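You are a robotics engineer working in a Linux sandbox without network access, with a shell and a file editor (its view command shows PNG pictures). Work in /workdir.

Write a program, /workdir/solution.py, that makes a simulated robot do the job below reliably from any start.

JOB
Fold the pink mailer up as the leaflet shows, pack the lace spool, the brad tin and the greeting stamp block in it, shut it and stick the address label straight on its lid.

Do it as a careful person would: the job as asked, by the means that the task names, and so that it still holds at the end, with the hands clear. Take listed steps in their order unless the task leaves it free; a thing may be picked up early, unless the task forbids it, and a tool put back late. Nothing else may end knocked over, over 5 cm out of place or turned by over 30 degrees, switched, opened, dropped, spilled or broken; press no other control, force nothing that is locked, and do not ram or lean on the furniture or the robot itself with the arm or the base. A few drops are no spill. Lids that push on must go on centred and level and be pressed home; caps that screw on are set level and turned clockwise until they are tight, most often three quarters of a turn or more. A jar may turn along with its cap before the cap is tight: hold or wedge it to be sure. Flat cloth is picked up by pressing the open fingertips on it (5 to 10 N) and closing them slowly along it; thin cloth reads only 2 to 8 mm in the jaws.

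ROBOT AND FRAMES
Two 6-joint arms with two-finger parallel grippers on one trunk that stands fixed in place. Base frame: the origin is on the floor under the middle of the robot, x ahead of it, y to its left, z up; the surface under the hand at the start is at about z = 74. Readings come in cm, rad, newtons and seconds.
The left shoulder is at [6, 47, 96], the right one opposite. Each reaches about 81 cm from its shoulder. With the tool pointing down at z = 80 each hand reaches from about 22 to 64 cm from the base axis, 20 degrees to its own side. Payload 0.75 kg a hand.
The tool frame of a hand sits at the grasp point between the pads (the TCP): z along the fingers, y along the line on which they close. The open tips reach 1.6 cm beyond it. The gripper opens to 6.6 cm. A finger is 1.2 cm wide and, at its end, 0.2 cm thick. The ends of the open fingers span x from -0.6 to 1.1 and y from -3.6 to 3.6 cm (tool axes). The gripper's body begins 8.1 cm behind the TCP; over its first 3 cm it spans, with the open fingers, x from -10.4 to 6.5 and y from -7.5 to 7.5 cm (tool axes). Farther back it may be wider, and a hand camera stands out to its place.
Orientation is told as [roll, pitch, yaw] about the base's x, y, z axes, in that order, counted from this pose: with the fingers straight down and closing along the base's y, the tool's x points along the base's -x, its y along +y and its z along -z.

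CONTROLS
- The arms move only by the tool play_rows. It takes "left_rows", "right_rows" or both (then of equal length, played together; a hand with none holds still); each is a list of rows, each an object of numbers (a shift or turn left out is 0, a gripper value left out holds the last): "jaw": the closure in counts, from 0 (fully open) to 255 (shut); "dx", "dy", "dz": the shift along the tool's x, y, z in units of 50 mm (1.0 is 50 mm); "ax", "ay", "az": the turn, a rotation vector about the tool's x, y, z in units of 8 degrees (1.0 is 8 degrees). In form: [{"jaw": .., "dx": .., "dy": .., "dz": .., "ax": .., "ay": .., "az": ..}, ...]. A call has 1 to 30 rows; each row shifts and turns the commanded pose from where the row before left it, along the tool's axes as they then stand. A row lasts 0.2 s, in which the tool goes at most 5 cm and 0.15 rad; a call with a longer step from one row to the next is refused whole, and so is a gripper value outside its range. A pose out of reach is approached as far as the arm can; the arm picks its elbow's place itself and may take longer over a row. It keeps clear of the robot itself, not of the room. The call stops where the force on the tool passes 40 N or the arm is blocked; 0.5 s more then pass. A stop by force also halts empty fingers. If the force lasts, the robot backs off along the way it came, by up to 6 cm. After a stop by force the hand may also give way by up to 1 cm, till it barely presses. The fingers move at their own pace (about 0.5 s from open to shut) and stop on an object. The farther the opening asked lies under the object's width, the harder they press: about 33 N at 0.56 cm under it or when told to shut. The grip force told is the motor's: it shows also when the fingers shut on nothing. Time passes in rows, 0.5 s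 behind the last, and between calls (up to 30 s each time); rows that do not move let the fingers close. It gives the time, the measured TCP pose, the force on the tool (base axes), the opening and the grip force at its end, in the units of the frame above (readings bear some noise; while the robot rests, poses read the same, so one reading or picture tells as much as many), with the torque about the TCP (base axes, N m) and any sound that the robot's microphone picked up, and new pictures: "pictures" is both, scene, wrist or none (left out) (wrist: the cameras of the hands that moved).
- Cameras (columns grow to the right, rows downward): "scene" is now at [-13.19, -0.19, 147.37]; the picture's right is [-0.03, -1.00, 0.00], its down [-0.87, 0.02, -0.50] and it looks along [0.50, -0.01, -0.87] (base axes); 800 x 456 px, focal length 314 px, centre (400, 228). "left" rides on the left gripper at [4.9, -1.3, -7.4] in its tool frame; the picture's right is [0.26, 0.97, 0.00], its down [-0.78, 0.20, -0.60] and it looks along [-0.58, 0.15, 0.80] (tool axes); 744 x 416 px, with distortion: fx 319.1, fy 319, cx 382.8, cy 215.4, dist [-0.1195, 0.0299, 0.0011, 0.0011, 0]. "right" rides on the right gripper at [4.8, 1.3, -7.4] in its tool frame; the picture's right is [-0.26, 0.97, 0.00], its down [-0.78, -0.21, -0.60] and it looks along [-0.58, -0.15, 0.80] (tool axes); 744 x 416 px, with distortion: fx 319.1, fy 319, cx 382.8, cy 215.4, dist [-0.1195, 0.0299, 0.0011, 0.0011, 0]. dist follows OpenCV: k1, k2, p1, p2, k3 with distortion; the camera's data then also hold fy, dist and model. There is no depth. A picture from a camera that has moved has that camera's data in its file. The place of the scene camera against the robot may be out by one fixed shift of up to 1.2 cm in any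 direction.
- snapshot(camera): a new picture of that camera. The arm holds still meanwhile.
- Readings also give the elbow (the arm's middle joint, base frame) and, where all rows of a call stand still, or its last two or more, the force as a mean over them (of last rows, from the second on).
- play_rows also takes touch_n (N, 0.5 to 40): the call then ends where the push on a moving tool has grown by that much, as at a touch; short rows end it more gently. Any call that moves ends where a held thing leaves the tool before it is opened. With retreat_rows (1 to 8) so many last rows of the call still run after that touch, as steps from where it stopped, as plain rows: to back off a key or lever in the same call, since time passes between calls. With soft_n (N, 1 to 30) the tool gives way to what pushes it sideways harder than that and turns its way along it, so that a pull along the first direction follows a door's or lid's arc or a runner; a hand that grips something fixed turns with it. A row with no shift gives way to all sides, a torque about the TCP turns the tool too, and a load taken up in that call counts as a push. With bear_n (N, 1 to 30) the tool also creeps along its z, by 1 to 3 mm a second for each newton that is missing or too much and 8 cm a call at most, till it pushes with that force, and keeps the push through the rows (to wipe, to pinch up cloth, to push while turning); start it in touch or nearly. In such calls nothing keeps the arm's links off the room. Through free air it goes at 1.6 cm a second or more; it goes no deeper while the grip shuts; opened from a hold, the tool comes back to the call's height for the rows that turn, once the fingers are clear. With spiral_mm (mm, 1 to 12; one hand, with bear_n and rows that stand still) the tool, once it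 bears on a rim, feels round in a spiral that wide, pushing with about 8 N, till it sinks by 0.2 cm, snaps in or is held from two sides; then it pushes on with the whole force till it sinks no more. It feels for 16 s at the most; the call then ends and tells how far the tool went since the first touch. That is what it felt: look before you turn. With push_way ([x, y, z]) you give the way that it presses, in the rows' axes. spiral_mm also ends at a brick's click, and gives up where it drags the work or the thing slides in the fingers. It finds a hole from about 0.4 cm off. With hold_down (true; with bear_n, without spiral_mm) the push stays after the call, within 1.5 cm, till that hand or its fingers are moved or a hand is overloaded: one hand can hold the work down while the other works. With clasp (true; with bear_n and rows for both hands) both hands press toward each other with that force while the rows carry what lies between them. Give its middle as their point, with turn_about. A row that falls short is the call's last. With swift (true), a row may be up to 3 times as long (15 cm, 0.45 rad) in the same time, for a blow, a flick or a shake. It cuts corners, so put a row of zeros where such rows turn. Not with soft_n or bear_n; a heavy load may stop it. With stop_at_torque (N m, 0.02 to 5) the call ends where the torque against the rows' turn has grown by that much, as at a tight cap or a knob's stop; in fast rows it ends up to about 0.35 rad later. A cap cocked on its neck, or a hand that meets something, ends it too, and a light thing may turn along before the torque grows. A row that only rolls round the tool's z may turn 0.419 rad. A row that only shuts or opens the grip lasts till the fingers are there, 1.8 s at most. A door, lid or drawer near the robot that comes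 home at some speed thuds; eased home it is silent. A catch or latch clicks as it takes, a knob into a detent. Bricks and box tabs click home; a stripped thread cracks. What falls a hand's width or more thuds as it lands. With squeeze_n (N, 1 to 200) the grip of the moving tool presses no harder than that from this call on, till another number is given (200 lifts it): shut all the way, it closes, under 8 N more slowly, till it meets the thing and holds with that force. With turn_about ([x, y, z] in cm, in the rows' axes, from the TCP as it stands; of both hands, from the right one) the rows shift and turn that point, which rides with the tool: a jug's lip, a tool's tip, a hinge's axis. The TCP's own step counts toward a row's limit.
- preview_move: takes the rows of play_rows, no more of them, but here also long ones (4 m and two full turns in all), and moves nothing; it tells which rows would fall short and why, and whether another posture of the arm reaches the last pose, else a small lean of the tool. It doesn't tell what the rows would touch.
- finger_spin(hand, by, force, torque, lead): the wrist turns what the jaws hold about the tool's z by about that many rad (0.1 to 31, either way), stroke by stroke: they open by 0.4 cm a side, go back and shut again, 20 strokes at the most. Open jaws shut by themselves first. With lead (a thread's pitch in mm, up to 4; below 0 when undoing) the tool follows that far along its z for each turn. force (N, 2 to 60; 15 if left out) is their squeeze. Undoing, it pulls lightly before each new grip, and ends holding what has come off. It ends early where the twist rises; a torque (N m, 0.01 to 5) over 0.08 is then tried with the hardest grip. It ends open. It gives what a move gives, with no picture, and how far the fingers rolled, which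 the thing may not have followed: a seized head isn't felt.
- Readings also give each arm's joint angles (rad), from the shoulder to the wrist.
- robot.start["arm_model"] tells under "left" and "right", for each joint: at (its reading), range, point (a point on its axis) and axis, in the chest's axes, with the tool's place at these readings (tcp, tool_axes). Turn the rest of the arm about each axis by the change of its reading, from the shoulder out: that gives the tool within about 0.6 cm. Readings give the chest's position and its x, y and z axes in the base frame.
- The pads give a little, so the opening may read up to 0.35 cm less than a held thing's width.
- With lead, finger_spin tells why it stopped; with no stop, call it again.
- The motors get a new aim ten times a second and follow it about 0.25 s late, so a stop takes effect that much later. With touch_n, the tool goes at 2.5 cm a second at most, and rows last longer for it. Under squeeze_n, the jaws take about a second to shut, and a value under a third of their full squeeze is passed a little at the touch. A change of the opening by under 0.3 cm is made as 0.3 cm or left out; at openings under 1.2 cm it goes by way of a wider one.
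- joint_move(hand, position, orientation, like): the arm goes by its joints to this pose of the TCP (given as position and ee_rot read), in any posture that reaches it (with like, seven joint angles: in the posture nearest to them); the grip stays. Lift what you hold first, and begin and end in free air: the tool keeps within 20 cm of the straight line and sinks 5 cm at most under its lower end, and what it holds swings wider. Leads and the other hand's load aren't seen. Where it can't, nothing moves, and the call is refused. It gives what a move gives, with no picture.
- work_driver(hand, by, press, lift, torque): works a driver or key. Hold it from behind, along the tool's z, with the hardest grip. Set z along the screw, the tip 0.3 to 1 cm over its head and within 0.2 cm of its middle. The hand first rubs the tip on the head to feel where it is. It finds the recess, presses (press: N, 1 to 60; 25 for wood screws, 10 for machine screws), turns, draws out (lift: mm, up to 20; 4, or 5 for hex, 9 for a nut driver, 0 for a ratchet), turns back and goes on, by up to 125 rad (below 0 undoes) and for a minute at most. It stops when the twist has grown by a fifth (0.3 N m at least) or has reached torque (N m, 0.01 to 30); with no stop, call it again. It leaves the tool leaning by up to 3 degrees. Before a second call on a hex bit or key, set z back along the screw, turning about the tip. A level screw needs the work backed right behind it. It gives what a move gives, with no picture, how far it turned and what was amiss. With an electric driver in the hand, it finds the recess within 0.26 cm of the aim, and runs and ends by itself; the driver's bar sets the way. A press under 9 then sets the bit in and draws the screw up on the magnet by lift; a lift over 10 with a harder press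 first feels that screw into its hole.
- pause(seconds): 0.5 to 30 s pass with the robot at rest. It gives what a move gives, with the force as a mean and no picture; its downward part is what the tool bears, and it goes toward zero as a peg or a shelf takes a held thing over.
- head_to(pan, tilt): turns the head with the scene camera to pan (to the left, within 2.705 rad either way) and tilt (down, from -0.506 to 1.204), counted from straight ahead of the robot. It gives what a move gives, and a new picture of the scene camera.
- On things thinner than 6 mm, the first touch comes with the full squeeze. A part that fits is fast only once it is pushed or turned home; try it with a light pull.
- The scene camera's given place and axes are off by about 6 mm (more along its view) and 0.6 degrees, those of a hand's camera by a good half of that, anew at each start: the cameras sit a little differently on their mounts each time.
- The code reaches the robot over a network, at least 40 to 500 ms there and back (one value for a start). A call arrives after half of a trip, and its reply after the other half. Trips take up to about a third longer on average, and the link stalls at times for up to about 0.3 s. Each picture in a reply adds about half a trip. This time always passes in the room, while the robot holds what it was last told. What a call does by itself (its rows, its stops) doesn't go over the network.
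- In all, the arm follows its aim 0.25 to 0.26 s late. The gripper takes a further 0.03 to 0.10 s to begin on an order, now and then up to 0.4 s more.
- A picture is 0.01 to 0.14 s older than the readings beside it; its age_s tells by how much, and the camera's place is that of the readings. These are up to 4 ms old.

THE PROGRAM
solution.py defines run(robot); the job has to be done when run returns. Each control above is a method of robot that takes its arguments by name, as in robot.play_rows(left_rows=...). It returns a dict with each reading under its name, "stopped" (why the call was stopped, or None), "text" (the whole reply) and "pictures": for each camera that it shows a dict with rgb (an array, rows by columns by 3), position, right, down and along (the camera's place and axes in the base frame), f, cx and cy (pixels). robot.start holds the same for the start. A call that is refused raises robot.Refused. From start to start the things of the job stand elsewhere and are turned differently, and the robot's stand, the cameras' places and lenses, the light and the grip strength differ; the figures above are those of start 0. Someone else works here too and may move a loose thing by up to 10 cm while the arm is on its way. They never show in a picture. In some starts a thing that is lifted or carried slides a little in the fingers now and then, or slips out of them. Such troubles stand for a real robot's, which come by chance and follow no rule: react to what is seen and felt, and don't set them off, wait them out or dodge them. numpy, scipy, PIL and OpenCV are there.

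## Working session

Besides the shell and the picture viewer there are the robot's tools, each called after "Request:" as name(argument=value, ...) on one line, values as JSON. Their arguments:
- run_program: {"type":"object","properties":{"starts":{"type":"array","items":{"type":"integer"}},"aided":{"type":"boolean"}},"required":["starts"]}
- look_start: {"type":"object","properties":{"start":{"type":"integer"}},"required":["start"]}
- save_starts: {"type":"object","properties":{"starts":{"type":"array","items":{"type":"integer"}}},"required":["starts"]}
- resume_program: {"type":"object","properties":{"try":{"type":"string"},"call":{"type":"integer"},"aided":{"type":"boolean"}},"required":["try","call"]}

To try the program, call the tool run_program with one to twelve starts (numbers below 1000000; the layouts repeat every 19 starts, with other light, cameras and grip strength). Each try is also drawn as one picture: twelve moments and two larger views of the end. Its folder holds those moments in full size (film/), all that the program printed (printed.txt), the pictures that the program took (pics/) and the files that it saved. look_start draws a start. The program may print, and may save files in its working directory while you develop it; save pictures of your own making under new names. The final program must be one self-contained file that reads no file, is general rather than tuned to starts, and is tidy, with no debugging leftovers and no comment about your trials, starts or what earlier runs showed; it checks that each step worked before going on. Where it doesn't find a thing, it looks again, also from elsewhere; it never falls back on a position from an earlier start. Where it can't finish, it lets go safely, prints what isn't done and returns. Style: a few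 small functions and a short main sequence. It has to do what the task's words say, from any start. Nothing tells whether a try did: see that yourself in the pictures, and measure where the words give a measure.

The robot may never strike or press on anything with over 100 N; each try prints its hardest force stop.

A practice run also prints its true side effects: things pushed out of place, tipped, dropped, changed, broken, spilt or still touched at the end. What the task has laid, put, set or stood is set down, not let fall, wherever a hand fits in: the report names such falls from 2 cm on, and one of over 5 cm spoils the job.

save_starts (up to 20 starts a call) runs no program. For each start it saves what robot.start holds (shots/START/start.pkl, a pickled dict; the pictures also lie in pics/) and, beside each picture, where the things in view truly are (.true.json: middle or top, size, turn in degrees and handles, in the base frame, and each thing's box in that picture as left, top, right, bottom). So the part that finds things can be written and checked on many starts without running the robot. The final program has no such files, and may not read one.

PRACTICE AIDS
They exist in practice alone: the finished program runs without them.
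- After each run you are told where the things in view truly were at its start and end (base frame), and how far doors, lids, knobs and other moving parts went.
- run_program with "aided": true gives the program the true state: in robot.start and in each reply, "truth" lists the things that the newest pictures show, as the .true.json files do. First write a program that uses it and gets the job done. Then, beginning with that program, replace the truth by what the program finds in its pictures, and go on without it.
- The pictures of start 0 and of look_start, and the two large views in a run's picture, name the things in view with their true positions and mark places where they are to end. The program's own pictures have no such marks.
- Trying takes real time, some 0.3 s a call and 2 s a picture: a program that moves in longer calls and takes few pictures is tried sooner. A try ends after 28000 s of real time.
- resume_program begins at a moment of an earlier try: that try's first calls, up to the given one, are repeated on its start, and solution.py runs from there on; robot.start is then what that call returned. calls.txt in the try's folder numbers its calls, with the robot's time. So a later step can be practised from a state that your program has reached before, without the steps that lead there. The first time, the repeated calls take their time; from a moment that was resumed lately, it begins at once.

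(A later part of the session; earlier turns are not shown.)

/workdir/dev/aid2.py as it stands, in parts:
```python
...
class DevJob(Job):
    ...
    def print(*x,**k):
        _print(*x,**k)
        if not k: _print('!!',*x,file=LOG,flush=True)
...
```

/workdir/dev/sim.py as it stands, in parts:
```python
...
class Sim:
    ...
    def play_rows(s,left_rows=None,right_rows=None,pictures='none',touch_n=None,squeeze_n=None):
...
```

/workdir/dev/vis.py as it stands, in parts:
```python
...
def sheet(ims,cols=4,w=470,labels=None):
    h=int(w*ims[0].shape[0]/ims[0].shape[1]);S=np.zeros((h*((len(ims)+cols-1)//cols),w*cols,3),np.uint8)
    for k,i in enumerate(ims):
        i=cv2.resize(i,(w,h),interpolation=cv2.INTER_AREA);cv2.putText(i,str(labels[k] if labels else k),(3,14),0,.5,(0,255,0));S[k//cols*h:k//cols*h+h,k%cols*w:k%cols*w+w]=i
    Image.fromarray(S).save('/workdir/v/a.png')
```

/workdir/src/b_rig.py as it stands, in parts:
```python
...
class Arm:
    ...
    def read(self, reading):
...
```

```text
truly, at the end (base frame, cm): address label middle [38.5, -1.3, 80.4], turned -88.0 degrees; pink mailer left wall top middle [37.9, 9.4, 80.5], turned to 83.5 degrees (shut 90.0, open 0.0); pink mailer right wall top middle [38.3, -8.6, 80.5], turned to 89.5 degrees (shut 90.0, open 0.0); pink mailer left outer wall middle [37.9, 9.7, 77.3], turned to 89.6 degrees (shut 90.0, open 0.0); pink mailer right outer wall middle [38.3, -9.0, 77.3], turned to 89.6 degrees (shut 90.0, open 0.0); pink mailer left inner wall middle [37.9, 9.0, 77.4], turned to 95.8 degrees (shut 90.0, open 0.0); pink mailer left lid wing middle [38.0, 8.1, 78.0], turned to 102.9 degrees (shut 90.0, open 0.0); pink mailer right inner wall middle [38.3, -8.3, 77.4], turned to 89.9 degrees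 (shut 90.0, open 0.0); pink mailer right lid wing middle [38.4, -7.3, 77.9], turned to 102.9 degrees (shut 90.0, open 0.0); brown project board middle [47.6, 25.8, 74.2], turned -90.0 degrees; label feeder middle [53.7, 25.8, 78.2], turned -90.0 degrees; pink mailer lid middle [38.1, 0.4, 80.2], turned to 91.5 degrees (shut 90.0, open 0.0); brick chimney middle [50.5, 36.5, 75.7], turned -82.0 degrees; pink mailer tuck flap middle [32.7, 0.3, 77.2], turned to 88.1 degrees (shut 90.0, open 0.0); pink mailer back wall middle [43.7, 0.5, 77.3], turned to 90.9 degrees (shut 90.0, open 0.0); pink mailer front wall middle [32.4, 0.3, 77.3], turned to 89.4 degrees (shut 90.0, open 0.0)
truly, parts that move: pink mailer left front ear turns from 90 (shut) to 0 (open) degrees: -0 at the start, -76.5 to 149.1 on the way, 89.5 at the end; pink mailer left outer wall turns from 90 (shut) to 0 (open) degrees: -0 at the start, -0 to 90.4 on the way, 89.6 at the end; pink mailer front wall turns from 90 (shut) to 0 (open) degrees: -0 at the start, -0 to 160.5 on the way, 89.4 at the end; pink mailer left wall top turns from 90 (shut) to 0 (open) degrees: 0 at the start, 0 to 98.2 on the way, 83.5 at the end; pink mailer left inner wall turns from 90 (shut) to 0 (open) degrees: 0 at the start, 0 to 109.1 on the way, 95.8 at the end; pink mailer left back ear turns from 90 (shut) to 0 (open) degrees: 0 at the start, 0 to 152.5 on the way, 89.5 at the end; pink mailer back wall turns from 90 (shut) to 0 (open) degrees: -0 at the start, -0 to 91.2 on the way, 90.9 at the end; pink mailer left lid wing turns from 90 (shut) to 0 (open) degrees: 0 at the start, 0 to 172 on the way, 102.9 at the end
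the front wall: the front wall springs back too far
packing the stamp block: the fingers missed the stamp block
The mailer is folded, packed, shut and labelled.

start 91: the program ran to its end; ended at 1112 s after 470 calls; force stops 1, the hardest at 53 N; side effects: none; picture: runs/102_start91/film.png
truly, at the start (base frame, cm): pink mailer middle [31.2, -8.0, 74.1], turned -115.0 degrees; lace spool middle [33.9, 35.7, 75.3], turned 78.0 degrees; pink mailer inside top [31.6, -8.2, 74.3], turned -115.0 degrees; brad tin middle [32.0, 26.5, 75.3], turned -102.0 degrees; greeting stamp block middle [37.8, 30.1, 75.3], turned -102.0 degrees; address label middle [44.5, 28.7, 82.0], turned -102.0 degrees; pink mailer left outer wall middle [36.4, 3.4, 74.1], turned to -0.0 degrees (shut 90.0, open 0.0); pink mailer left wall top middle [37.9, 6.5, 74.1], turned to 0.0 degrees (shut 90.0, open 0.0); pink mailer left front ear middle [28.1, 6.1, 74.1], turned to -0.0 degrees (shut 90.0, open 0.0); pink mailer left inner wall middle [39.3, 9.7, 74.1], turned to 0.0 degrees (shut 90.0, open 0.0); pink mailer left back ear middle [43.9, -1.2, 74.1], turned to 0.0 degrees (shut 90.0, open 0.0); pink mailer front wall middle [23.2, -4.3, 74.1], turned to 0.0 degrees (shut 90.0, open 0.0); pink mailer back wall middle [39.2, -11.7, 74.1], turned to -0.0 degrees (shut 90.0, open 0.0); pink mailer left lid wing middle [51.5, -5.7, 74.1], turned to 0.0 degrees (shut 90.0, open 0.0); pink mailer lid middle [47.1, -15.3, 74.1], turned to -0.0 degrees (shut 90.0, open 0.0); pink mailer right outer wall middle [26.0, -19.4, 74.1], turned to -0.0 degrees (shut 90.0, open 0.0)
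truly, at the end (base frame, cm): pink mailer middle [39.5, -0.9, 74.1], turned -91.0 degrees; address label middle [39.8, -2.5, 80.4], turned -90.0 degrees; pink mailer right wall top middle [39.4, -9.9, 80.5], turned to 81.4 degrees (shut 90.0, open 0.0); pink mailer left wall top middle [39.6, 8.2, 80.5], turned to 86.4 degrees (shut 90.0, open 0.0); label feeder middle [48.8, 27.8, 78.2], turned -101.0 degrees; pink mailer right outer wall middle [39.4, -10.2, 77.3], turned to 89.6 degrees (shut 90.0, open 0.0); pink mailer right inner wall middle [39.4, -9.5, 77.5], turned to 97.9 degrees (shut 90.0, open 0.0); pink mailer right lid wing middle [39.5, -8.6, 77.9], turned to 102.9 degrees (shut 90.0, open 0.0); brown project board middle [42.8, 29.0, 74.2], turned -101.0 degrees; pink mailer left outer wall middle [39.6, 8.5, 77.3], turned to 89.6 degrees (shut 90.0, open 0.0); pink mailer left inner wall middle [39.6, 7.8, 77.4], turned to 93.0 degrees (shut 90.0, open 0.0); pink mailer left lid wing middle [39.7, 6.8, 78.0], turned to 102.9 degrees (shut 90.0, open 0.0); pink t-shirt middle [45.8, -40.4, 77.3], its own corners (two of the hem, then the upper outer ends) [[43.4, -43.3, 74.1], [44.4, -37.4, 74.1], [42.8, -31.5, 74.1], [50.4, -45.0, 74.1]], the middle of its top edge [47.2, -37.7, 80.0], 19% lying open; pink mailer lid middle [39.5, -0.9, 80.2], turned to 91.5 degrees (shut 90.0, open 0.0); pink mailer front wall middle [33.8, -0.8, 77.3], turned to 89.4 degrees (shut 90.0, open 0.0); brick chimney middle [45.5, 41.5, 75.7], turned -82.0 degrees
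truly, parts that move: pink mailer left outer wall turns from 90 (shut) to 0 (open) degrees: -0 at the start, -0 to 90.4 on the way, 89.6 at the end; pink mailer left wall top turns from 90 (shut) to 0 (open) degrees: 0 at the start, 0 to 98 on the way, 86.4 at the end; pink mailer left front ear turns from 90 (shut) to 0 (open) degrees: -0 at the start, -67.3 to 151.1 on the way, 89.5 at the end; pink mailer left inner wall turns from 90 (shut) to 0 (open) degrees: 0 at the start, 0 to 110.5 on the way, 93 at the end; pink mailer left back ear turns from 90 (shut) to 0 (open) degrees: 0 at the start, 0 to 153.9 on the way, 89.5 at the end; pink mailer front wall turns from 90 (shut) to 0 (open) degrees: 0 at the start, 0 to 157.6 on the way, 89.4 at the end; pink mailer back wall turns from 90 (shut) to 0 (open) degrees: -0 at the start, -0 to 91.2 on the way, 90.9 at the end; pink mailer left lid wing turns from 90 (shut) to 0 (open) degrees: 0 at the start, 0 to 172 on the way, 102.9 at the end
The mailer is folded, packed, shut and labelled.

start 94: the program ran to its end; ended at 871 s after 378 calls; force stops 0; side effects: none; picture: runs/102_start94/film.png
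truly, at the start (base frame, cm): pink mailer middle [26.2, -3.9, 74.1], turned -86.0 degrees; lace spool middle [50.2, 24.0, 75.3], turned -96.0 degrees; pink mailer inside top [26.6, -3.9, 74.3], turned -86.0 degrees; brad tin middle [51.1, 33.3, 75.3], turned 84.0 degrees; greeting stamp block middle [45.7, 29.2, 75.3], turned 84.0 degrees; address label middle [38.8, 29.8, 82.0], turned 84.0 degrees; pink mailer back wall middle [35.0, -3.4, 74.1], turned to -0.0 degrees (shut 90.0, open 0.0); pink mailer lid middle [43.6, -2.8, 74.1], turned to -0.0 degrees (shut 90.0, open 0.0); pink mailer left back ear middle [34.1, 8.1, 74.1], turned to 0.0 degrees (shut 90.0, open 0.0); pink mailer left lid wing middle [43.0, 7.7, 74.1], turned to 0.0 degrees (shut 90.0, open 0.0); label feeder middle [34.8, 30.2, 78.2], turned 84.0 degrees; pink mailer right back ear middle [35.6, -14.9, 74.1], turned to 0.0 degrees (shut 90.0, open 0.0); brick chimney middle [45.5, 41.5, 75.7], turned -82.0 degrees; pink mailer left outer wall middle [25.4, 8.5, 74.1], turned to -0.0 degrees (shut 90.0, open 0.0); pink mailer right lid wing middle [44.3, -13.3, 74.1], turned to 0.0 degrees (shut 90.0, open 0.0); little street lamp middle [52.0, 43.0, 77.8], turned 90.0 degrees
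truly, at the end (base frame, cm): pink mailer middle [38.7, 0.0, 74.1], turned -90.0 degrees; lace spool middle [50.2, 24.1, 75.3], turned -95.0 degrees; pink mailer inside top [39.1, 0.0, 74.3], turned -90.0 degrees; brad tin middle [51.1, 33.5, 75.3], turned 85.0 degrees; greeting stamp block middle [41.5, 25.8, 75.3], turned 82.0 degrees; address label middle [38.8, 29.9, 82.0], turned 85.0 degrees; pink mailer right lid wing middle [44.6, -10.5, 86.0], turned to 0.0 degrees (shut 90.0, open 0.0); pink mailer left lid wing middle [44.4, 10.5, 86.0], turned to 0.0 degrees (shut 90.0, open 0.0); label feeder middle [34.8, 30.3, 78.2], turned 85.0 degrees; pink mailer right wall top middle [38.8, -9.1, 80.5], turned to 87.3 degrees (shut 90.0, open 0.0); pink mailer left wall top middle [38.7, 9.0, 80.5], turned to 87.2 degrees (shut 90.0, open 0.0); pink mailer right outer wall middle [38.8, -9.4, 77.3], turned to 89.6 degrees (shut 90.0, open 0.0); brown project board middle [40.9, 29.7, 74.2], turned 85.0 degrees; pink mailer right inner wall middle [38.8, -8.7, 77.4], turned to 92.0 degrees (shut 90.0, open 0.0); pink mailer left outer wall middle [38.7, 9.3, 77.3], turned to 89.6 degrees (shut 90.0, open 0.0); pink mailer left inner wall middle [38.7, 8.6, 77.4], turned to 92.1 degrees (shut 90.0, open 0.0)
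truly, parts that move: pink mailer back wall turns from 90 (shut) to 0 (open) degrees: -0 at the start, -0 to 89.3 on the way, 89.3 at the end; pink mailer lid turns from 90 (shut) to 0 (open) degrees: -0 at the start, -0 to 0.2 on the way, 0.2 at the end; pink mailer left back ear turns from 90 (shut) to 0 (open) degrees: 0 at the start, 0 to 155.6 on the way, 89.5 at the end; pink mailer left lid wing turns from 90 (shut) to 0 (open) degrees: 0 at the start, 0 to 0 on the way, 0 at the end; pink mailer right back ear turns from 90 (shut) to 0 (open) degrees: 0 at the start, 0 to 151.6 on the way, 89.5 at the end; pink mailer left outer wall turns from 90 (shut) to 0 (open) degrees: -0 at the start, -0 to 90.4 on the way, 89.6 at the end; pink mailer right lid wing turns from 90 (shut) to 0 (open) degrees: 0 at the start, 0 to 0 on the way, 0 at the end; pink mailer left inner wall turns from 90 (shut) to 0 (open) degrees: 0 at the start, 0 to 110.5 on the way, 92.1 at the end
packing the stamp block: the fingers missed the stamp block
packing the stamp block: the stamp block is nowhere to be seen
packing the stamp block: the stamp block is nowhere to be seen
packing the stamp block: the stamp block is nowhere to be seen
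Not done: packing the stamp block, packing the brad tin, packing the lace spool, the tuck flap, the right wing, the left wing, shutting the lid, the label, pressing the label on

start 95: the program ran to its end; ended at 1139 s after 466 calls; force stops 2, the hardest at 51 N; side effects: none; picture: runs/102_start95/film.png
truly, at the start (base frame, cm): pink mailer middle [31.5, -7.0, 74.1], turned -54.0 degrees; lace spool middle [28.0, 34.5, 75.3], turned 88.0 degrees; pink mailer inside top [31.9, -6.8, 74.3], turned -54.0 degrees; brad tin middle [27.6, 25.1, 75.3], turned -92.0 degrees; greeting stamp block middle [32.8, 29.6, 75.3], turned -92.0 degrees; address label middle [39.6, 29.4, 82.0], turned -92.0 degrees; label feeder middle [43.7, 29.3, 78.2], turned -92.0 degrees; brick chimney middle [45.5, 41.5, 75.7], turned -82.0 degrees; little street lamp middle [52.0, 43.0, 77.8], turned 90.0 degrees; little shop counter middle [46.0, 49.5, 75.7], turned -85.0 degrees; pink mailer back wall middle [38.6, -1.8, 74.1], turned to -0.0 degrees (shut 90.0, open 0.0); little rose pot middle [52.5, 50.8, 75.6], turned 90.0 degrees; pink mailer left back ear middle [31.7, 7.4, 74.1], turned to 0.0 degrees (shut 90.0, open 0.0); brown project board middle [37.6, 29.5, 74.2], turned -92.0 degrees; little dress form middle [46.0, 57.0, 77.5], turned 90.0 degrees; pink mailer lid middle [45.6, 3.3, 74.1], turned to -0.0 degrees (shut 90.0, open 0.0)
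truly, at the end (base frame, cm): address label middle [37.3, -2.9, 80.4], turned -86.0 degrees; pink mailer right wall top middle [37.6, -10.1, 80.5], turned to 86.3 degrees (shut 90.0, open 0.0); label feeder middle [43.7, 29.3, 78.2], turned -92.0 degrees; pink mailer left wall top middle [36.9, 8.0, 80.5], turned to 85.2 degrees (shut 90.0, open 0.0); pink mailer right outer wall middle [37.6, -10.4, 77.3], turned to 89.6 degrees (shut 90.0, open 0.0); pink mailer right inner wall middle [37.6, -9.7, 77.4], turned to 93.0 degrees (shut 90.0, open 0.0); pink mailer right lid wing middle [37.7, -8.7, 77.9], turned to 102.9 degrees (shut 90.0, open 0.0); brown project board middle [37.6, 29.5, 74.2], turned -92.0 degrees; pink mailer left outer wall middle [36.8, 8.3, 77.3], turned to 89.6 degrees (shut 90.0, open 0.0); pink mailer left inner wall middle [36.9, 7.6, 77.4], turned to 94.1 degrees (shut 90.0, open 0.0); pink mailer left lid wing middle [37.0, 6.6, 78.0], turned to 102.9 degrees (shut 90.0, open 0.0); pink mailer lid middle [37.3, -1.0, 80.2], turned to 91.5 degrees (shut 90.0, open 0.0); pink t-shirt middle [45.8, -40.4, 77.3], its own corners (two of the hem, then the upper outer ends) [[43.4, -43.3, 74.1], [44.4, -37.4, 74.1], [42.8, -31.5, 74.1], [50.4, -45.0, 74.1]], the middle of its top edge [47.2, -37.7, 80.0], 19% lying open; pink mailer back wall middle [42.8, -0.8, 77.3], turned to 90.9 degrees (shut 90.0, open 0.0); pink mailer tuck flap middle [31.9, -1.3, 77.2], turned to 88.1 degrees (shut 90.0, open 0.0); pink mailer front wall middle [31.6, -1.3, 77.3], turned to 89.4 degrees (shut 90.0, open 0.0)
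truly, parts that move: pink mailer back wall turns from 90 (shut) to 0 (open) degrees: -0 at the start, -0 to 91.2 on the way, 90.9 at the end; pink mailer left back ear turns from 90 (shut) to 0 (open) degrees: 0 at the start, 0 to 155.9 on the way, 89.5 at the end; pink mailer lid turns from 90 (shut) to 0 (open) degrees: -0 at the start, -1.3 to 91.5 on the way, 91.5 at the end; pink mailer left lid wing turns from 90 (shut) to 0 (open) degrees: 0 at the start, 0 to 172 on the way, 102.9 at the end; pink mailer tuck flap turns from 90 (shut) to 0 (open) degrees: -0 at the start, -0 to 115.2 on the way, 88.1 at the end; pink mailer left wall top turns from 90 (shut) to 0 (open) degrees: 0 at the start, 0 to 98.5 on the way, 85.2 at the end; pink mailer left outer wall turns from 90 (shut) to 0 (open) degrees: -0 at the start, -0 to 90.4 on the way, 89.6 at the end; pink mailer left inner wall turns from 90 (shut) to 0 (open) degrees: 0 at the start, 0 to 109.7 on the way, 94.1 at the end
The mailer is folded, packed, shut and labelled.

start 101: the program ran to its end; ended at 1094 s after 472 calls; force stops 1, the hardest at 49 N; side effects: none; picture: runs/102_start101/film.png
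truly, at the start (base frame, cm): pink mailer middle [27.6, -1.4, 74.1], turned -75.0 degrees; lace spool middle [26.2, 35.4, 75.3], turned 85.0 degrees; pink mailer inside top [28.0, -1.3, 74.3], turned -75.0 degrees; brad tin middle [25.5, 26.0, 75.3], turned -95.0 degrees; greeting stamp block middle [30.8, 30.3, 75.3], turned -95.0 degrees; address label middle [37.7, 29.8, 82.0], turned -95.0 degrees; pink mailer left outer wall middle [24.4, 10.7, 74.1], turned to -0.0 degrees (shut 90.0, open 0.0); pink mailer back wall middle [36.1, 0.9, 74.1], turned to -0.0 degrees (shut 90.0, open 0.0); pink mailer left back ear middle [33.1, 11.9, 74.1], turned to 0.0 degrees (shut 90.0, open 0.0); pink mailer left wall top middle [23.5, 14.1, 74.1], turned to 0.0 degrees (shut 90.0, open 0.0); pink mailer front wall middle [19.1, -3.6, 74.1], turned to 0.0 degrees (shut 90.0, open 0.0); pink mailer left inner wall middle [22.7, 17.4, 74.1], turned to 0.0 degrees (shut 90.0, open 0.0); pink mailer left lid wing middle [41.8, 13.2, 74.1], turned to 0.0 degrees (shut 90.0, open 0.0); pink mailer lid middle [44.5, 3.0, 74.1], turned to -0.0 degrees (shut 90.0, open 0.0); pink mailer right back ear middle [38.9, -10.3, 74.1], turned to 0.0 degrees (shut 90.0, open 0.0); pink mailer right outer wall middle [30.7, -13.5, 74.1], turned to -0.0 degrees (shut 90.0, open 0.0)
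truly, at the end (base frame, cm): address label middle [39.2, -1.6, 80.4], turned -88.0 degrees; label feeder middle [41.7, 29.5, 78.2], turned -95.0 degrees; pink mailer right wall top middle [39.4, -8.7, 80.5], turned to 81.3 degrees (shut 90.0, open 0.0); pink mailer left wall top middle [38.9, 9.4, 80.5], turned to 84.2 degrees (shut 90.0, open 0.0); pink mailer right outer wall middle [39.4, -9.0, 77.3], turned to 89.6 degrees (shut 90.0, open 0.0); brown project board middle [35.6, 29.9, 74.2], turned -95.0 degrees; pink mailer right inner wall middle [39.4, -8.3, 77.5], turned to 98.0 degrees (shut 90.0, open 0.0); pink mailer right lid wing middle [39.5, -7.3, 77.9], turned to 102.9 degrees (shut 90.0, open 0.0); pink mailer left outer wall middle [38.9, 9.7, 77.3], turned to 89.6 degrees (shut 90.0, open 0.0); pink mailer left inner wall middle [38.9, 9.0, 77.4], turned to 95.1 degrees (shut 90.0, open 0.0); pink mailer left lid wing middle [39.1, 8.0, 78.0], turned to 103.0 degrees (shut 90.0, open 0.0); pink t-shirt middle [40.8, -40.4, 77.3], its own corners (two of the hem, then the upper outer ends) [[38.4, -43.3, 74.1], [39.4, -37.4, 74.1], [37.8, -31.5, 74.1], [45.4, -45.0, 74.1]], the middle of its top edge [42.2, -37.7, 80.0], 19% lying open; pink mailer lid middle [39.2, 0.3, 80.2], turned to 91.5 degrees (shut 90.0, open 0.0); brick chimney middle [40.5, 41.5, 75.7], turned -82.0 degrees; little street lamp middle [47.0, 43.0, 77.8], turned 90.0 degrees; pink mailer front wall middle [33.5, 0.2, 77.3], turned to 89.4 degrees (shut 90.0, open 0.0)
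truly, parts that move: pink mailer left outer wall turns from 90 (shut) to 0 (open) degrees: -0 at the start, -0 to 90.4 on the way, 89.6 at the end; pink mailer back wall turns from 90 (shut) to 0 (open) degrees: -0 at the start, -0 to 91.2 on the way, 90.9 at the end; pink mailer left back ear turns from 90 (shut) to 0 (open) degrees: 0 at the start, 0 to 156.1 on the way, 89.5 at the end; pink mailer left wall top turns from 90 (shut) to 0 (open) degrees: 0 at the start, 0 to 98.2 on the way, 84.2 at the end; pink mailer front wall turns from 90 (shut) to 0 (open) degrees: 0 at the start, 0 to 156.2 on the way, 89.4 at the end; pink mailer left inner wall turns from 90 (shut) to 0 (open) degrees: 0 at the start, 0 to 111 on the way, 95.1 at the end; pink mailer left lid wing turns from 90 (shut) to 0 (open) degrees: 0 at the start, 0 to 172 on the way, 103 at the end; pink mailer lid turns from 90 (shut) to 0 (open) degrees: -0 at the start, -0.9 to 91.5 on the way, 91.5 at the end
The mailer is folded, packed, shut and labelled.

start 106: the program ran to its end; ended at 1117 s after 483 calls; force stops 2, the hardest at 40 N; side effects: none; picture: runs/102_start106/film.png
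truly, at the start (base frame, cm): pink mailer middle [29.9, -6.8, 74.1], turned -101.0 degrees; lace spool middle [39.3, 35.7, 75.3], turned 87.0 degrees; pink mailer inside top [30.3, -6.8, 74.3], turned -101.0 degrees; brad tin middle [38.8, 26.3, 75.3], turned -93.0 degrees; greeting stamp block middle [44.0, 30.7, 75.3], turned -93.0 degrees; address label middle [50.8, 30.4, 82.0], turned -93.0 degrees; pink mailer left back ear middle [40.5, 2.9, 74.1], turned to 0.0 degrees (shut 90.0, open 0.0); pink mailer left outer wall middle [32.2, 5.5, 74.1], turned to -0.0 degrees (shut 90.0, open 0.0); pink mailer left wall top middle [32.8, 8.9, 74.1], turned to 0.0 degrees (shut 90.0, open 0.0); pink mailer back wall middle [38.5, -8.4, 74.1], turned to -0.0 degrees (shut 90.0, open 0.0); pink mailer left inner wall middle [33.4, 12.3, 74.1], turned to 0.0 degrees (shut 90.0, open 0.0); pink mailer left front ear middle [23.5, 6.1, 74.1], turned to -0.0 degrees (shut 90.0, open 0.0); pink mailer left lid wing middle [49.0, 0.4, 74.1], turned to 0.0 degrees (shut 90.0, open 0.0); pink mailer front wall middle [21.2, -5.2, 74.1], turned to -0.0 degrees (shut 90.0, open 0.0); pink mailer lid middle [47.0, -10.0, 74.1], turned to -0.0 degrees (shut 90.0, open 0.0); brick chimney middle [50.5, 41.5, 75.7], turned -82.0 degrees
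truly, at the end (base frame, cm): address label middle [38.8, -0.9, 80.4], turned -89.0 degrees; pink mailer left wall top middle [38.9, 9.8, 80.5], turned to 85.6 degrees (shut 90.0, open 0.0); pink mailer right wall top middle [38.8, -8.3, 80.5], turned to 88.4 degrees (shut 90.0, open 0.0); pink mailer left outer wall middle [38.9, 10.1, 77.3], turned to 89.6 degrees (shut 90.0, open 0.0); pink mailer right outer wall middle [38.8, -8.6, 77.3], turned to 89.6 degrees (shut 90.0, open 0.0); pink mailer left inner wall middle [38.9, 9.4, 77.4], turned to 93.7 degrees (shut 90.0, open 0.0); pink mailer right inner wall middle [38.8, -7.9, 77.4], turned to 90.9 degrees (shut 90.0, open 0.0); pink mailer left lid wing middle [39.0, 8.5, 78.0], turned to 102.8 degrees (shut 90.0, open 0.0); pink mailer right lid wing middle [38.9, -6.9, 77.9], turned to 102.9 degrees (shut 90.0, open 0.0); brown project board middle [48.8, 30.5, 74.2], turned -93.0 degrees; label feeder middle [54.9, 30.1, 78.2], turned -93.0 degrees; pink mailer lid middle [38.9, 0.8, 80.2], turned to 91.5 degrees (shut 90.0, open 0.0); pink t-shirt middle [50.8, -40.4, 77.3], its own corners (two of the hem, then the upper outer ends) [[48.4, -43.3, 74.1], [49.5, -37.4, 74.1], [47.8, -31.5, 74.1], [55.4, -45.0, 74.1]], the middle of its top edge [52.2, -37.7, 80.0], 19% lying open; pink mailer front wall middle [33.2, 0.8, 77.3], turned to 89.4 degrees (shut 90.0, open 0.0); pink mailer tuck flap middle [33.5, 0.8, 77.2], turned to 88.1 degrees (shut 90.0, open 0.0); pink mailer back wall middle [44.4, 0.7, 77.3], turned to 90.9 degrees (shut 90.0, open 0.0)
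truly, parts that move: pink mailer left back ear turns from 90 (shut) to 0 (open) degrees: 0 at the start, 0 to 152.5 on the way, 89.5 at the end; pink mailer left outer wall turns from 90 (shut) to 0 (open) degrees: -0 at the start, -0 to 90.4 on the way, 89.6 at the end; pink mailer left wall top turns from 90 (shut) to 0 (open) degrees: 0 at the start, 0 to 98.2 on the way, 85.6 at the end; pink mailer back wall turns from 90 (shut) to 0 (open) degrees: -0 at the start, -0 to 91.2 on the way, 90.9 at the end; pink mailer left inner wall turns from 90 (shut) to 0 (open) degrees: 0 at the start, 0 to 110.8 on the way, 93.7 at the end; pink mailer left front ear turns from 90 (shut) to 0 (open) degrees: -0 at the start, -70.9 to 152.8 on the way, 89.5 at the end; pink mailer left lid wing turns from 90 (shut) to 0 (open) degrees: 0 at the start, 0 to 172 on the way, 102.8 at the end; pink mailer front wall turns from 90 (shut) to 0 (open) degrees: -0 at the start, -0 to 158.7 on the way, 89.4 at the end
The mailer is folded, packed, shut and labelled.

start 109: the program ran to its end; ended at 1161 s after 460 calls; force stops 1, the hardest at 55 N; side effects: none; picture: runs/102_start109/film.png
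truly, at the start (base frame, cm): pink mailer middle [30.9, -3.5, 74.1], turned -83.0 degrees; lace spool middle [32.7, 34.3, 75.3], turned 88.0 degrees; pink mailer inside top [31.3, -3.4, 74.3], turned -83.0 degrees; brad tin middle [32.4, 24.9, 75.3], turned -92.0 degrees; greeting stamp block middle [37.5, 29.4, 75.3], turned -92.0 degrees; address label middle [44.4, 29.2, 82.0], turned -92.0 degrees; pink mailer left outer wall middle [29.3, 8.9, 74.1], turned to -0.0 degrees (shut 90.0, open 0.0); pink mailer left front ear middle [20.8, 6.8, 74.1], turned to -0.0 degrees (shut 90.0, open 0.0); pink mailer left wall top middle [28.8, 12.4, 74.1], turned to 0.0 degrees (shut 90.0, open 0.0); pink mailer front wall middle [22.2, -4.6, 74.1], turned to 0.0 degrees (shut 90.0, open 0.0); pink mailer left back ear middle [38.0, 9.1, 74.1], turned to 0.0 degrees (shut 90.0, open 0.0); pink mailer back wall middle [39.6, -2.3, 74.1], turned to -0.0 degrees (shut 90.0, open 0.0); pink mailer left inner wall middle [28.4, 15.8, 74.1], turned to 0.0 degrees (shut 90.0, open 0.0); label feeder middle [48.4, 29.0, 78.2], turned -92.0 degrees; brown project board middle [42.3, 29.3, 74.2], turned -92.0 degrees; pink mailer left lid wing middle [46.9, 9.2, 74.1], turned to 0.0 degrees (shut 90.0, open 0.0)
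truly, at the end (base frame, cm): address label middle [38.8, -1.0, 80.4], turned -91.0 degrees; pink mailer left wall top middle [39.1, 9.7, 80.5], turned to 81.4 degrees (shut 90.0, open 0.0); pink mailer right wall top middle [38.8, -8.3, 80.5], turned to 89.2 degrees (shut 90.0, open 0.0); label feeder middle [48.4, 29.0, 78.2], turned -92.0 degrees; pink mailer left outer wall middle [39.1, 10.0, 77.3], turned to 89.6 degrees (shut 90.0, open 0.0); pink mailer left inner wall middle [39.1, 9.3, 77.5], turned to 97.9 degrees (shut 90.0, open 0.0); pink mailer right outer wall middle [38.8, -8.7, 77.3], turned to 89.6 degrees (shut 90.0, open 0.0); pink mailer left lid wing middle [39.2, 8.4, 78.0], turned to 102.9 degrees (shut 90.0, open 0.0); brown project board middle [42.3, 29.3, 74.2], turned -92.0 degrees; pink mailer right inner wall middle [38.8, -7.9, 77.4], turned to 90.1 degrees (shut 90.0, open 0.0); pink mailer right lid wing middle [38.9, -7.0, 78.0], turned to 103.0 degrees (shut 90.0, open 0.0); pink t-shirt middle [45.8, -40.4, 77.3], its own corners (two of the hem, then the upper outer ends) [[43.4, -43.3, 74.1], [44.4, -37.4, 74.1], [42.8, -31.5, 74.1], [50.4, -45.0, 74.1]], the middle of its top edge [47.2, -37.7, 80.0], 19% lying open; pink mailer lid middle [39.0, 0.7, 80.2], turned to 91.5 degrees (shut 90.0, open 0.0); brick chimney middle [45.5, 41.5, 75.7], turned -82.0 degrees; pink mailer front wall middle [33.3, 0.8, 77.3], turned to 89.4 degrees (shut 90.0, open 0.0); pink mailer tuck flap middle [33.6, 0.8, 77.2], turned to 88.1 degrees (shut 90.0, open 0.0)
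truly, parts that move: pink mailer left outer wall turns from 90 (shut) to 0 (open) degrees: -0 at the start, -0 to 90.3 on the way, 89.6 at the end; pink mailer left front ear turns from 90 (shut) to 0 (open) degrees: -0 at the start, -54.8 to 151 on the way, 89.5 at the end; pink mailer left wall top turns from 90 (shut) to 0 (open) degrees: 0 at the start, 0 to 98.5 on the way, 81.4 at the end; pink mailer front wall turns from 90 (shut) to 0 (open) degrees: 0 at the start, 0 to 153.8 on the way, 89.4 at the end; pink mailer left back ear turns from 90 (shut) to 0 (open) degrees: 0 at the start, 0 to 152.8 on the way, 89.5 at the end; pink mailer back wall turns from 90 (shut) to 0 (open) degrees: -0 at the start, -0 to 91.2 on the way, 90.9 at the end; pink mailer left inner wall turns from 90 (shut) to 0 (open) degrees: 0 at the start, 0 to 110.3 on the way, 97.9 at the end; pink mailer left lid wing turns from 90 (shut) to 0 (open) degrees: 0 at the start, 0 to 172 on the way, 102.9 at the end
The mailer is folded, packed, shut and labelled.
```

```bash
cd /workdir
ls runs/102_start84/pics/*.png | sed 's/.*\///;s/.png//' | tail -32 | tr '\n' ' '; cat > /tmp/e9.py <<'E'
exec(open('dev/vis.py').read())
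ns=sys.argv[2:]
sheet([np.array(Image.open(glob.glob(f'runs/{sys.argv[1]}/pics/{n}_*.png')[0]).convert('RGB')) for n in ns],cols=3,w=480,labels=ns)
E
echo; tail -75 runs/102_start84/calls.txt | head -40 | awk '{printf "%s:%s:%s ",$1,$2,substr($4,1,2)}'
```

```text
369_right 375_right 377_left 379_left 386_right 392_right 394_left 396_left 402_right 410_left 411_right 413_right 417_right 429_right 434_left 435_right 437_right 441_right 453_right 458_left 459_right 461_right 465_right 477_right 482_left 483_right 485_right 496_left 497_right 499_right 504_right 515_right 
393:934.5:pl 394:935.4:pl 395:937.1:pl 396:938.3:pl 397:943.6:pl 398:947.3:pa 399:950.2:pl 400:951.3:pl 401:953.5:pl 402:959.2:pl 403:959.5:sn 404:961.6:pl 405:962.7:pl 406:964.3:pl 407:967.6:pl 408:967.8:sn 409:968.3:sn 410:972.2:pl 411:972.4:sn 412:975.3:pl 413:976.4:pl 414:978.3:pl 415:978.5:sn 416:986.1:pl 417:987.0:pl 418:988.7:pl 419:989.9:pl 420:995.2:pl 421:998.9:pa 422:1001.8:pl 423:1003.0:pl 424:1004.9:pl 425:1010.4:pl 426:1010.6:sn 427:1013.2:pl 428:1014.3:pl 429:1016.0:pl 430:1019.4:pl 431:1019.6:sn 432:1020.0:sn 
```

```bash
cd /workdir && python3 /tmp/e9.py 102_start84 413 417 429 441 453 465; grep -n "def let_go" -A10 src/*.py | cut -d- -f3-
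```

```text
src/e_fold.py:48:def let_go(job, hand, gap=None, rise=3.):
    """Opens the fingers, if asked, and draws them back along their length."""
    if gap is not None:
        job.rig.grip(hand, gap)
    job.rig.move(hand, drawn_back(job.rig.arms[hand].aim, rise))


def hook(job, hand, pivot, out, camera, tilt=(0, 0), gap=OPEN):
    """Gives aims for the outer fingertip of a hand, by its distance from a crease and its height."""
    side, out = job.box.frame(hand), vec(*out, 0)
```

View /workdir/v/a.png

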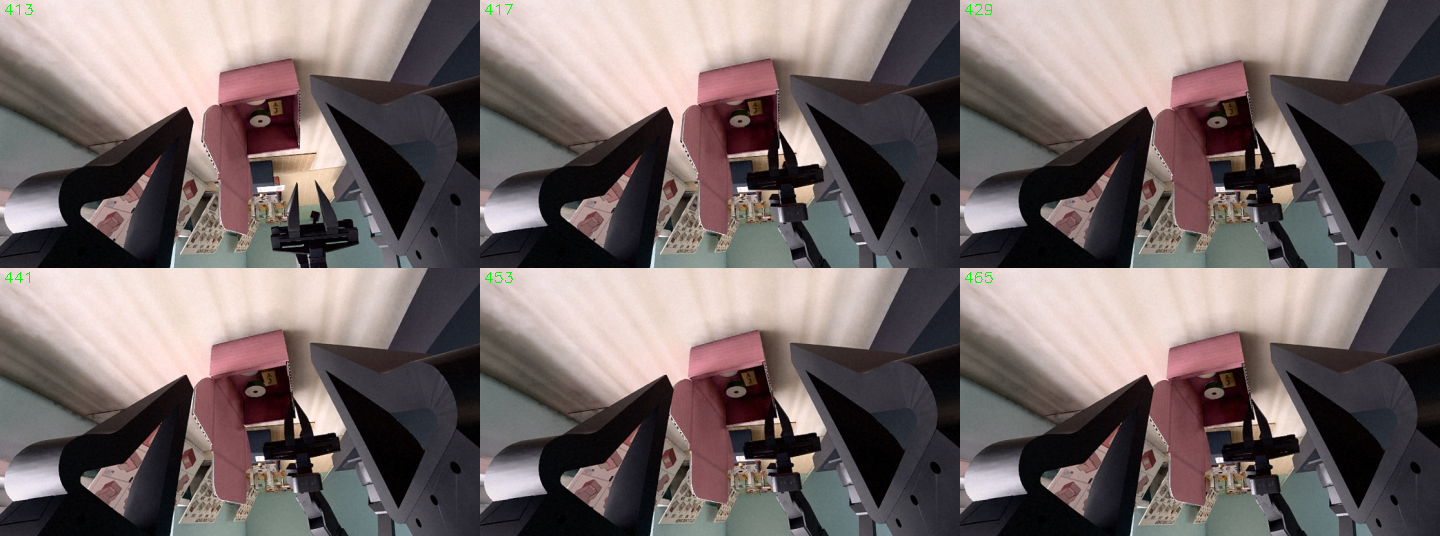

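```bash
cd /workdir && sed -n 362,382p runs/102_start84/calls.txt | awk '{printf "%s:%s:%s ",$1,$2,substr($4,1,2)}'; cat > solution.py <<'E'
import numpy as np
def show(r,tag):
    t={x['name']:x for x in r.get('truth',[])}
    print(tag,'R',np.round(r['right_position'],1),np.round(r['right_ee_rot'],2),r['right_gripper_width'],r['right_ft_force'],'J',np.round(r['right_joint angles'],2),'L',r['left_gripper_width'],[(n[5:],np.round(t[n]['centre'],1).tolist(),t[n].get('now',t[n].get('yaw'))) for n in ('pink mailer','pink mailer tuck flap','pink mailer lid') if n in t])
def run(robot):
    r=robot.play_rows(right_rows=[{}],pictures='both');show(r,'at')
    r=robot.play_rows(right_rows=[{'jaw':255}],pictures='both');show(r,'shut')
E
```

```text
362:866.6:sn 363:867.0:sn 364:870.1:pl 365:870.3:sn 366:873.3:pl 367:874.5:pl 368:876.4:pl 369:876.6:sn 370:883.7:pl 371:884.8:pl 372:886.5:pl 373:887.9:pl 374:893.2:pl 375:896.9:pa 376:899.9:pl 377:901.0:pl 378:902.9:pl 379:908.6:pl 380:908.9:sn 381:911.2:pl 382:912.3:pl 
```

```bash
cd /workdir && cat solution.py && cat src/e_shut.py && wc -l src/*.py
```

```text
import numpy as np
def show(r,tag):
    t={x['name']:x for x in r.get('truth',[])}
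    print(tag,'R',np.round(r['right_position'],1),np.round(r['right_ee_rot'],2),r['right_gripper_width'],r['right_ft_force'],'J',np.round(r['right_joint angles'],2),'L',r['left_gripper_width'],[(n[5:],np.round(t[n]['centre'],1).tolist(),t[n].get('now',t[n].get('yaw'))) for n in ('pink mailer','pink mailer tuck flap','pink mailer lid') if n in t])
def run(robot):
    r=robot.play_rows(right_rows=[{}],pictures='both');show(r,'at')
    r=robot.play_rows(right_rows=[{'jaw':255}],pictures='both');show(r,'shut')


# ---------------------------------------------------------------- shutting

def twist_tuck(job, hand):
    """Pinches the tuck flap from the side and twists it over."""
    def at(angle, gap=0, u=5.6):
        return job.box.panel('tuck flap', hand, {'tuck flap': angle}).aim((u, TUCK_Y + 3, 0), (-1, 0, 0), (0, 1, 0), gap)
    first = job.box.angles['tuck flap']
    job.travel(hand, at(first, 4, 13))
    job.rig.move(hand, at(first, 4))
    job.rig.grip(hand, 0)
    job.rig.move(hand, *map(at, np.linspace(first, 110, 12)))
    job.rig.wait(3)
    job.rig.move(hand, *map(at, range(100, 54, -15)))
    let_go(job, hand, 3, rise=9)


def pinch_wing(job, hand):
    """Rolls a wing of the upright lid over with the front finger and pinches it flat; it springs back to just over square."""
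    side, lid, name = job.box.frame(hand), job.box.panel('lid', hand), hand + ' lid wing'
    first = job.box.angles[name]

    def at(angle, push=0., out=0.):
        flap = job.box.panel(name, hand, {name: angle})
        tip = flap.point((WING_X + 4.1, 16.6, -.2 - out))
        gap = np.clip(lid.local(tip)[2] + max(0, 120 - angle) / 10, 0, OPEN)
        toward = flap.axes[:, 2] - lid.axes[:, 2] * min(0, cos(angle))
        return pushing(hand, side.aim(side.local(tip), down(x=-58), (1, 0, 0), gap, finger=(0, -1, 0)), push * toward)
    job.travel(hand, at(first, out=1.8))
    job.rig.move(hand, *(at(angle, 5) for angle in np.linspace(first + 10, 165, 16)), step=.6)
    job.rig.move(hand, at(180)._replace(gap=0))
    job.rig.wait(10)
    job.rig.move(hand, *map(at, range(165, 89, -15)), at(90, out=1.5))


def hold_front(job, hand):
    """Takes the box by its front wall and presses it on the table."""
    def at(gap):
        return job.box.frame(hand).aim((3.9, -HALF_DEPTH, 4.5), down(x=-40), (1, 0, 0), gap)
    job.approach(hand, at(3))
    job.rig.grip(hand, 0)
    job.rig.move(hand, pushing(hand, at(0), vec(0, 0, -12)), step=.3)


def lower_lid(job, hand):
    """Wedges the corner between lid and tuck flap between the fingers and leads it down till the flap is inside the box."""
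    side = job.box.frame(hand)

    def astride(lid, tuck, deeper, reach=4.15):
        lean = max(lid, 22) - 31
        front, back = 180 - tuck - lid + lean, lid - lean
        gap = reach * (sin(front) + max(0, cos(front)) * np.tan(np.radians(back))) + .3 + max(0, 108 - tuck) / 12
        tip = side.local(job.box.panel('tuck flap', hand, {'lid': lid, 'tuck flap': tuck}).point((1, TUCK_Y + reach, -.15)))
        return drawn_back(side.aim(tip, down(x=lid / 3.5 - 30, y=lean), (1, 0, 0), min(OPEN, gap), (0, -1, 0)), -deeper)
    first = min(job.box.angles['lid'], 50), job.box.angles['tuck flap'], 0
    wedged = max(first[0], 17), 116, .5
    job.approach(hand, shifted(astride(*first), z=1.5))
    job.rig.move(hand, *(astride(*state) for state in np.linspace(first, wedged, 9)), step=.6)
    job.rig.move(hand, *(astride(*state) for state in np.linspace(wedged, (64, 116, 1.1), 17)), step=.5)


def press_lid(job, hand):
    """Rights the hand about the finger on the lid and presses the lid home with it."""
    side, first = job.box.frame(hand), job.rig.arms[hand].gap

    def at(angle, force):
        tip = side.local(job.box.panel('lid', hand, {'lid': angle}).point((1, TUCK_Y - 4.5, -.15)))
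        lean = down(x=-10, y=np.interp(angle, (68, 78), (30, 0)))
        gap = np.interp(angle, (70, 80), (first, OPEN))
        return pushing(hand, side.aim(tip, lean, (1, 0, 0), gap, (0, 1, 0)), vec(0, 0, -force))
    job.rig.move(hand, *(at(angle, 7) for angle in range(70, 91, 2)), at(90, 18), step=.4)
    job.rig.wait(5)
    job.rig.move(hand, at(90, 0), shifted(at(90, 0), z=4), step=.5)
  225 src/a_geometry.py
  174 src/b_rig.py
   95 src/c_mailer.py
  187 src/d_sight.py
   53 src/d_things.py
  263 src/e_fold.py
  109 src/e_pack.py
   74 src/e_shut.py
   80 src/e_tag.py
  115 src/f_job.py
  246 src/g_steps.py
    9 src/h_run.py
 1630 total
```

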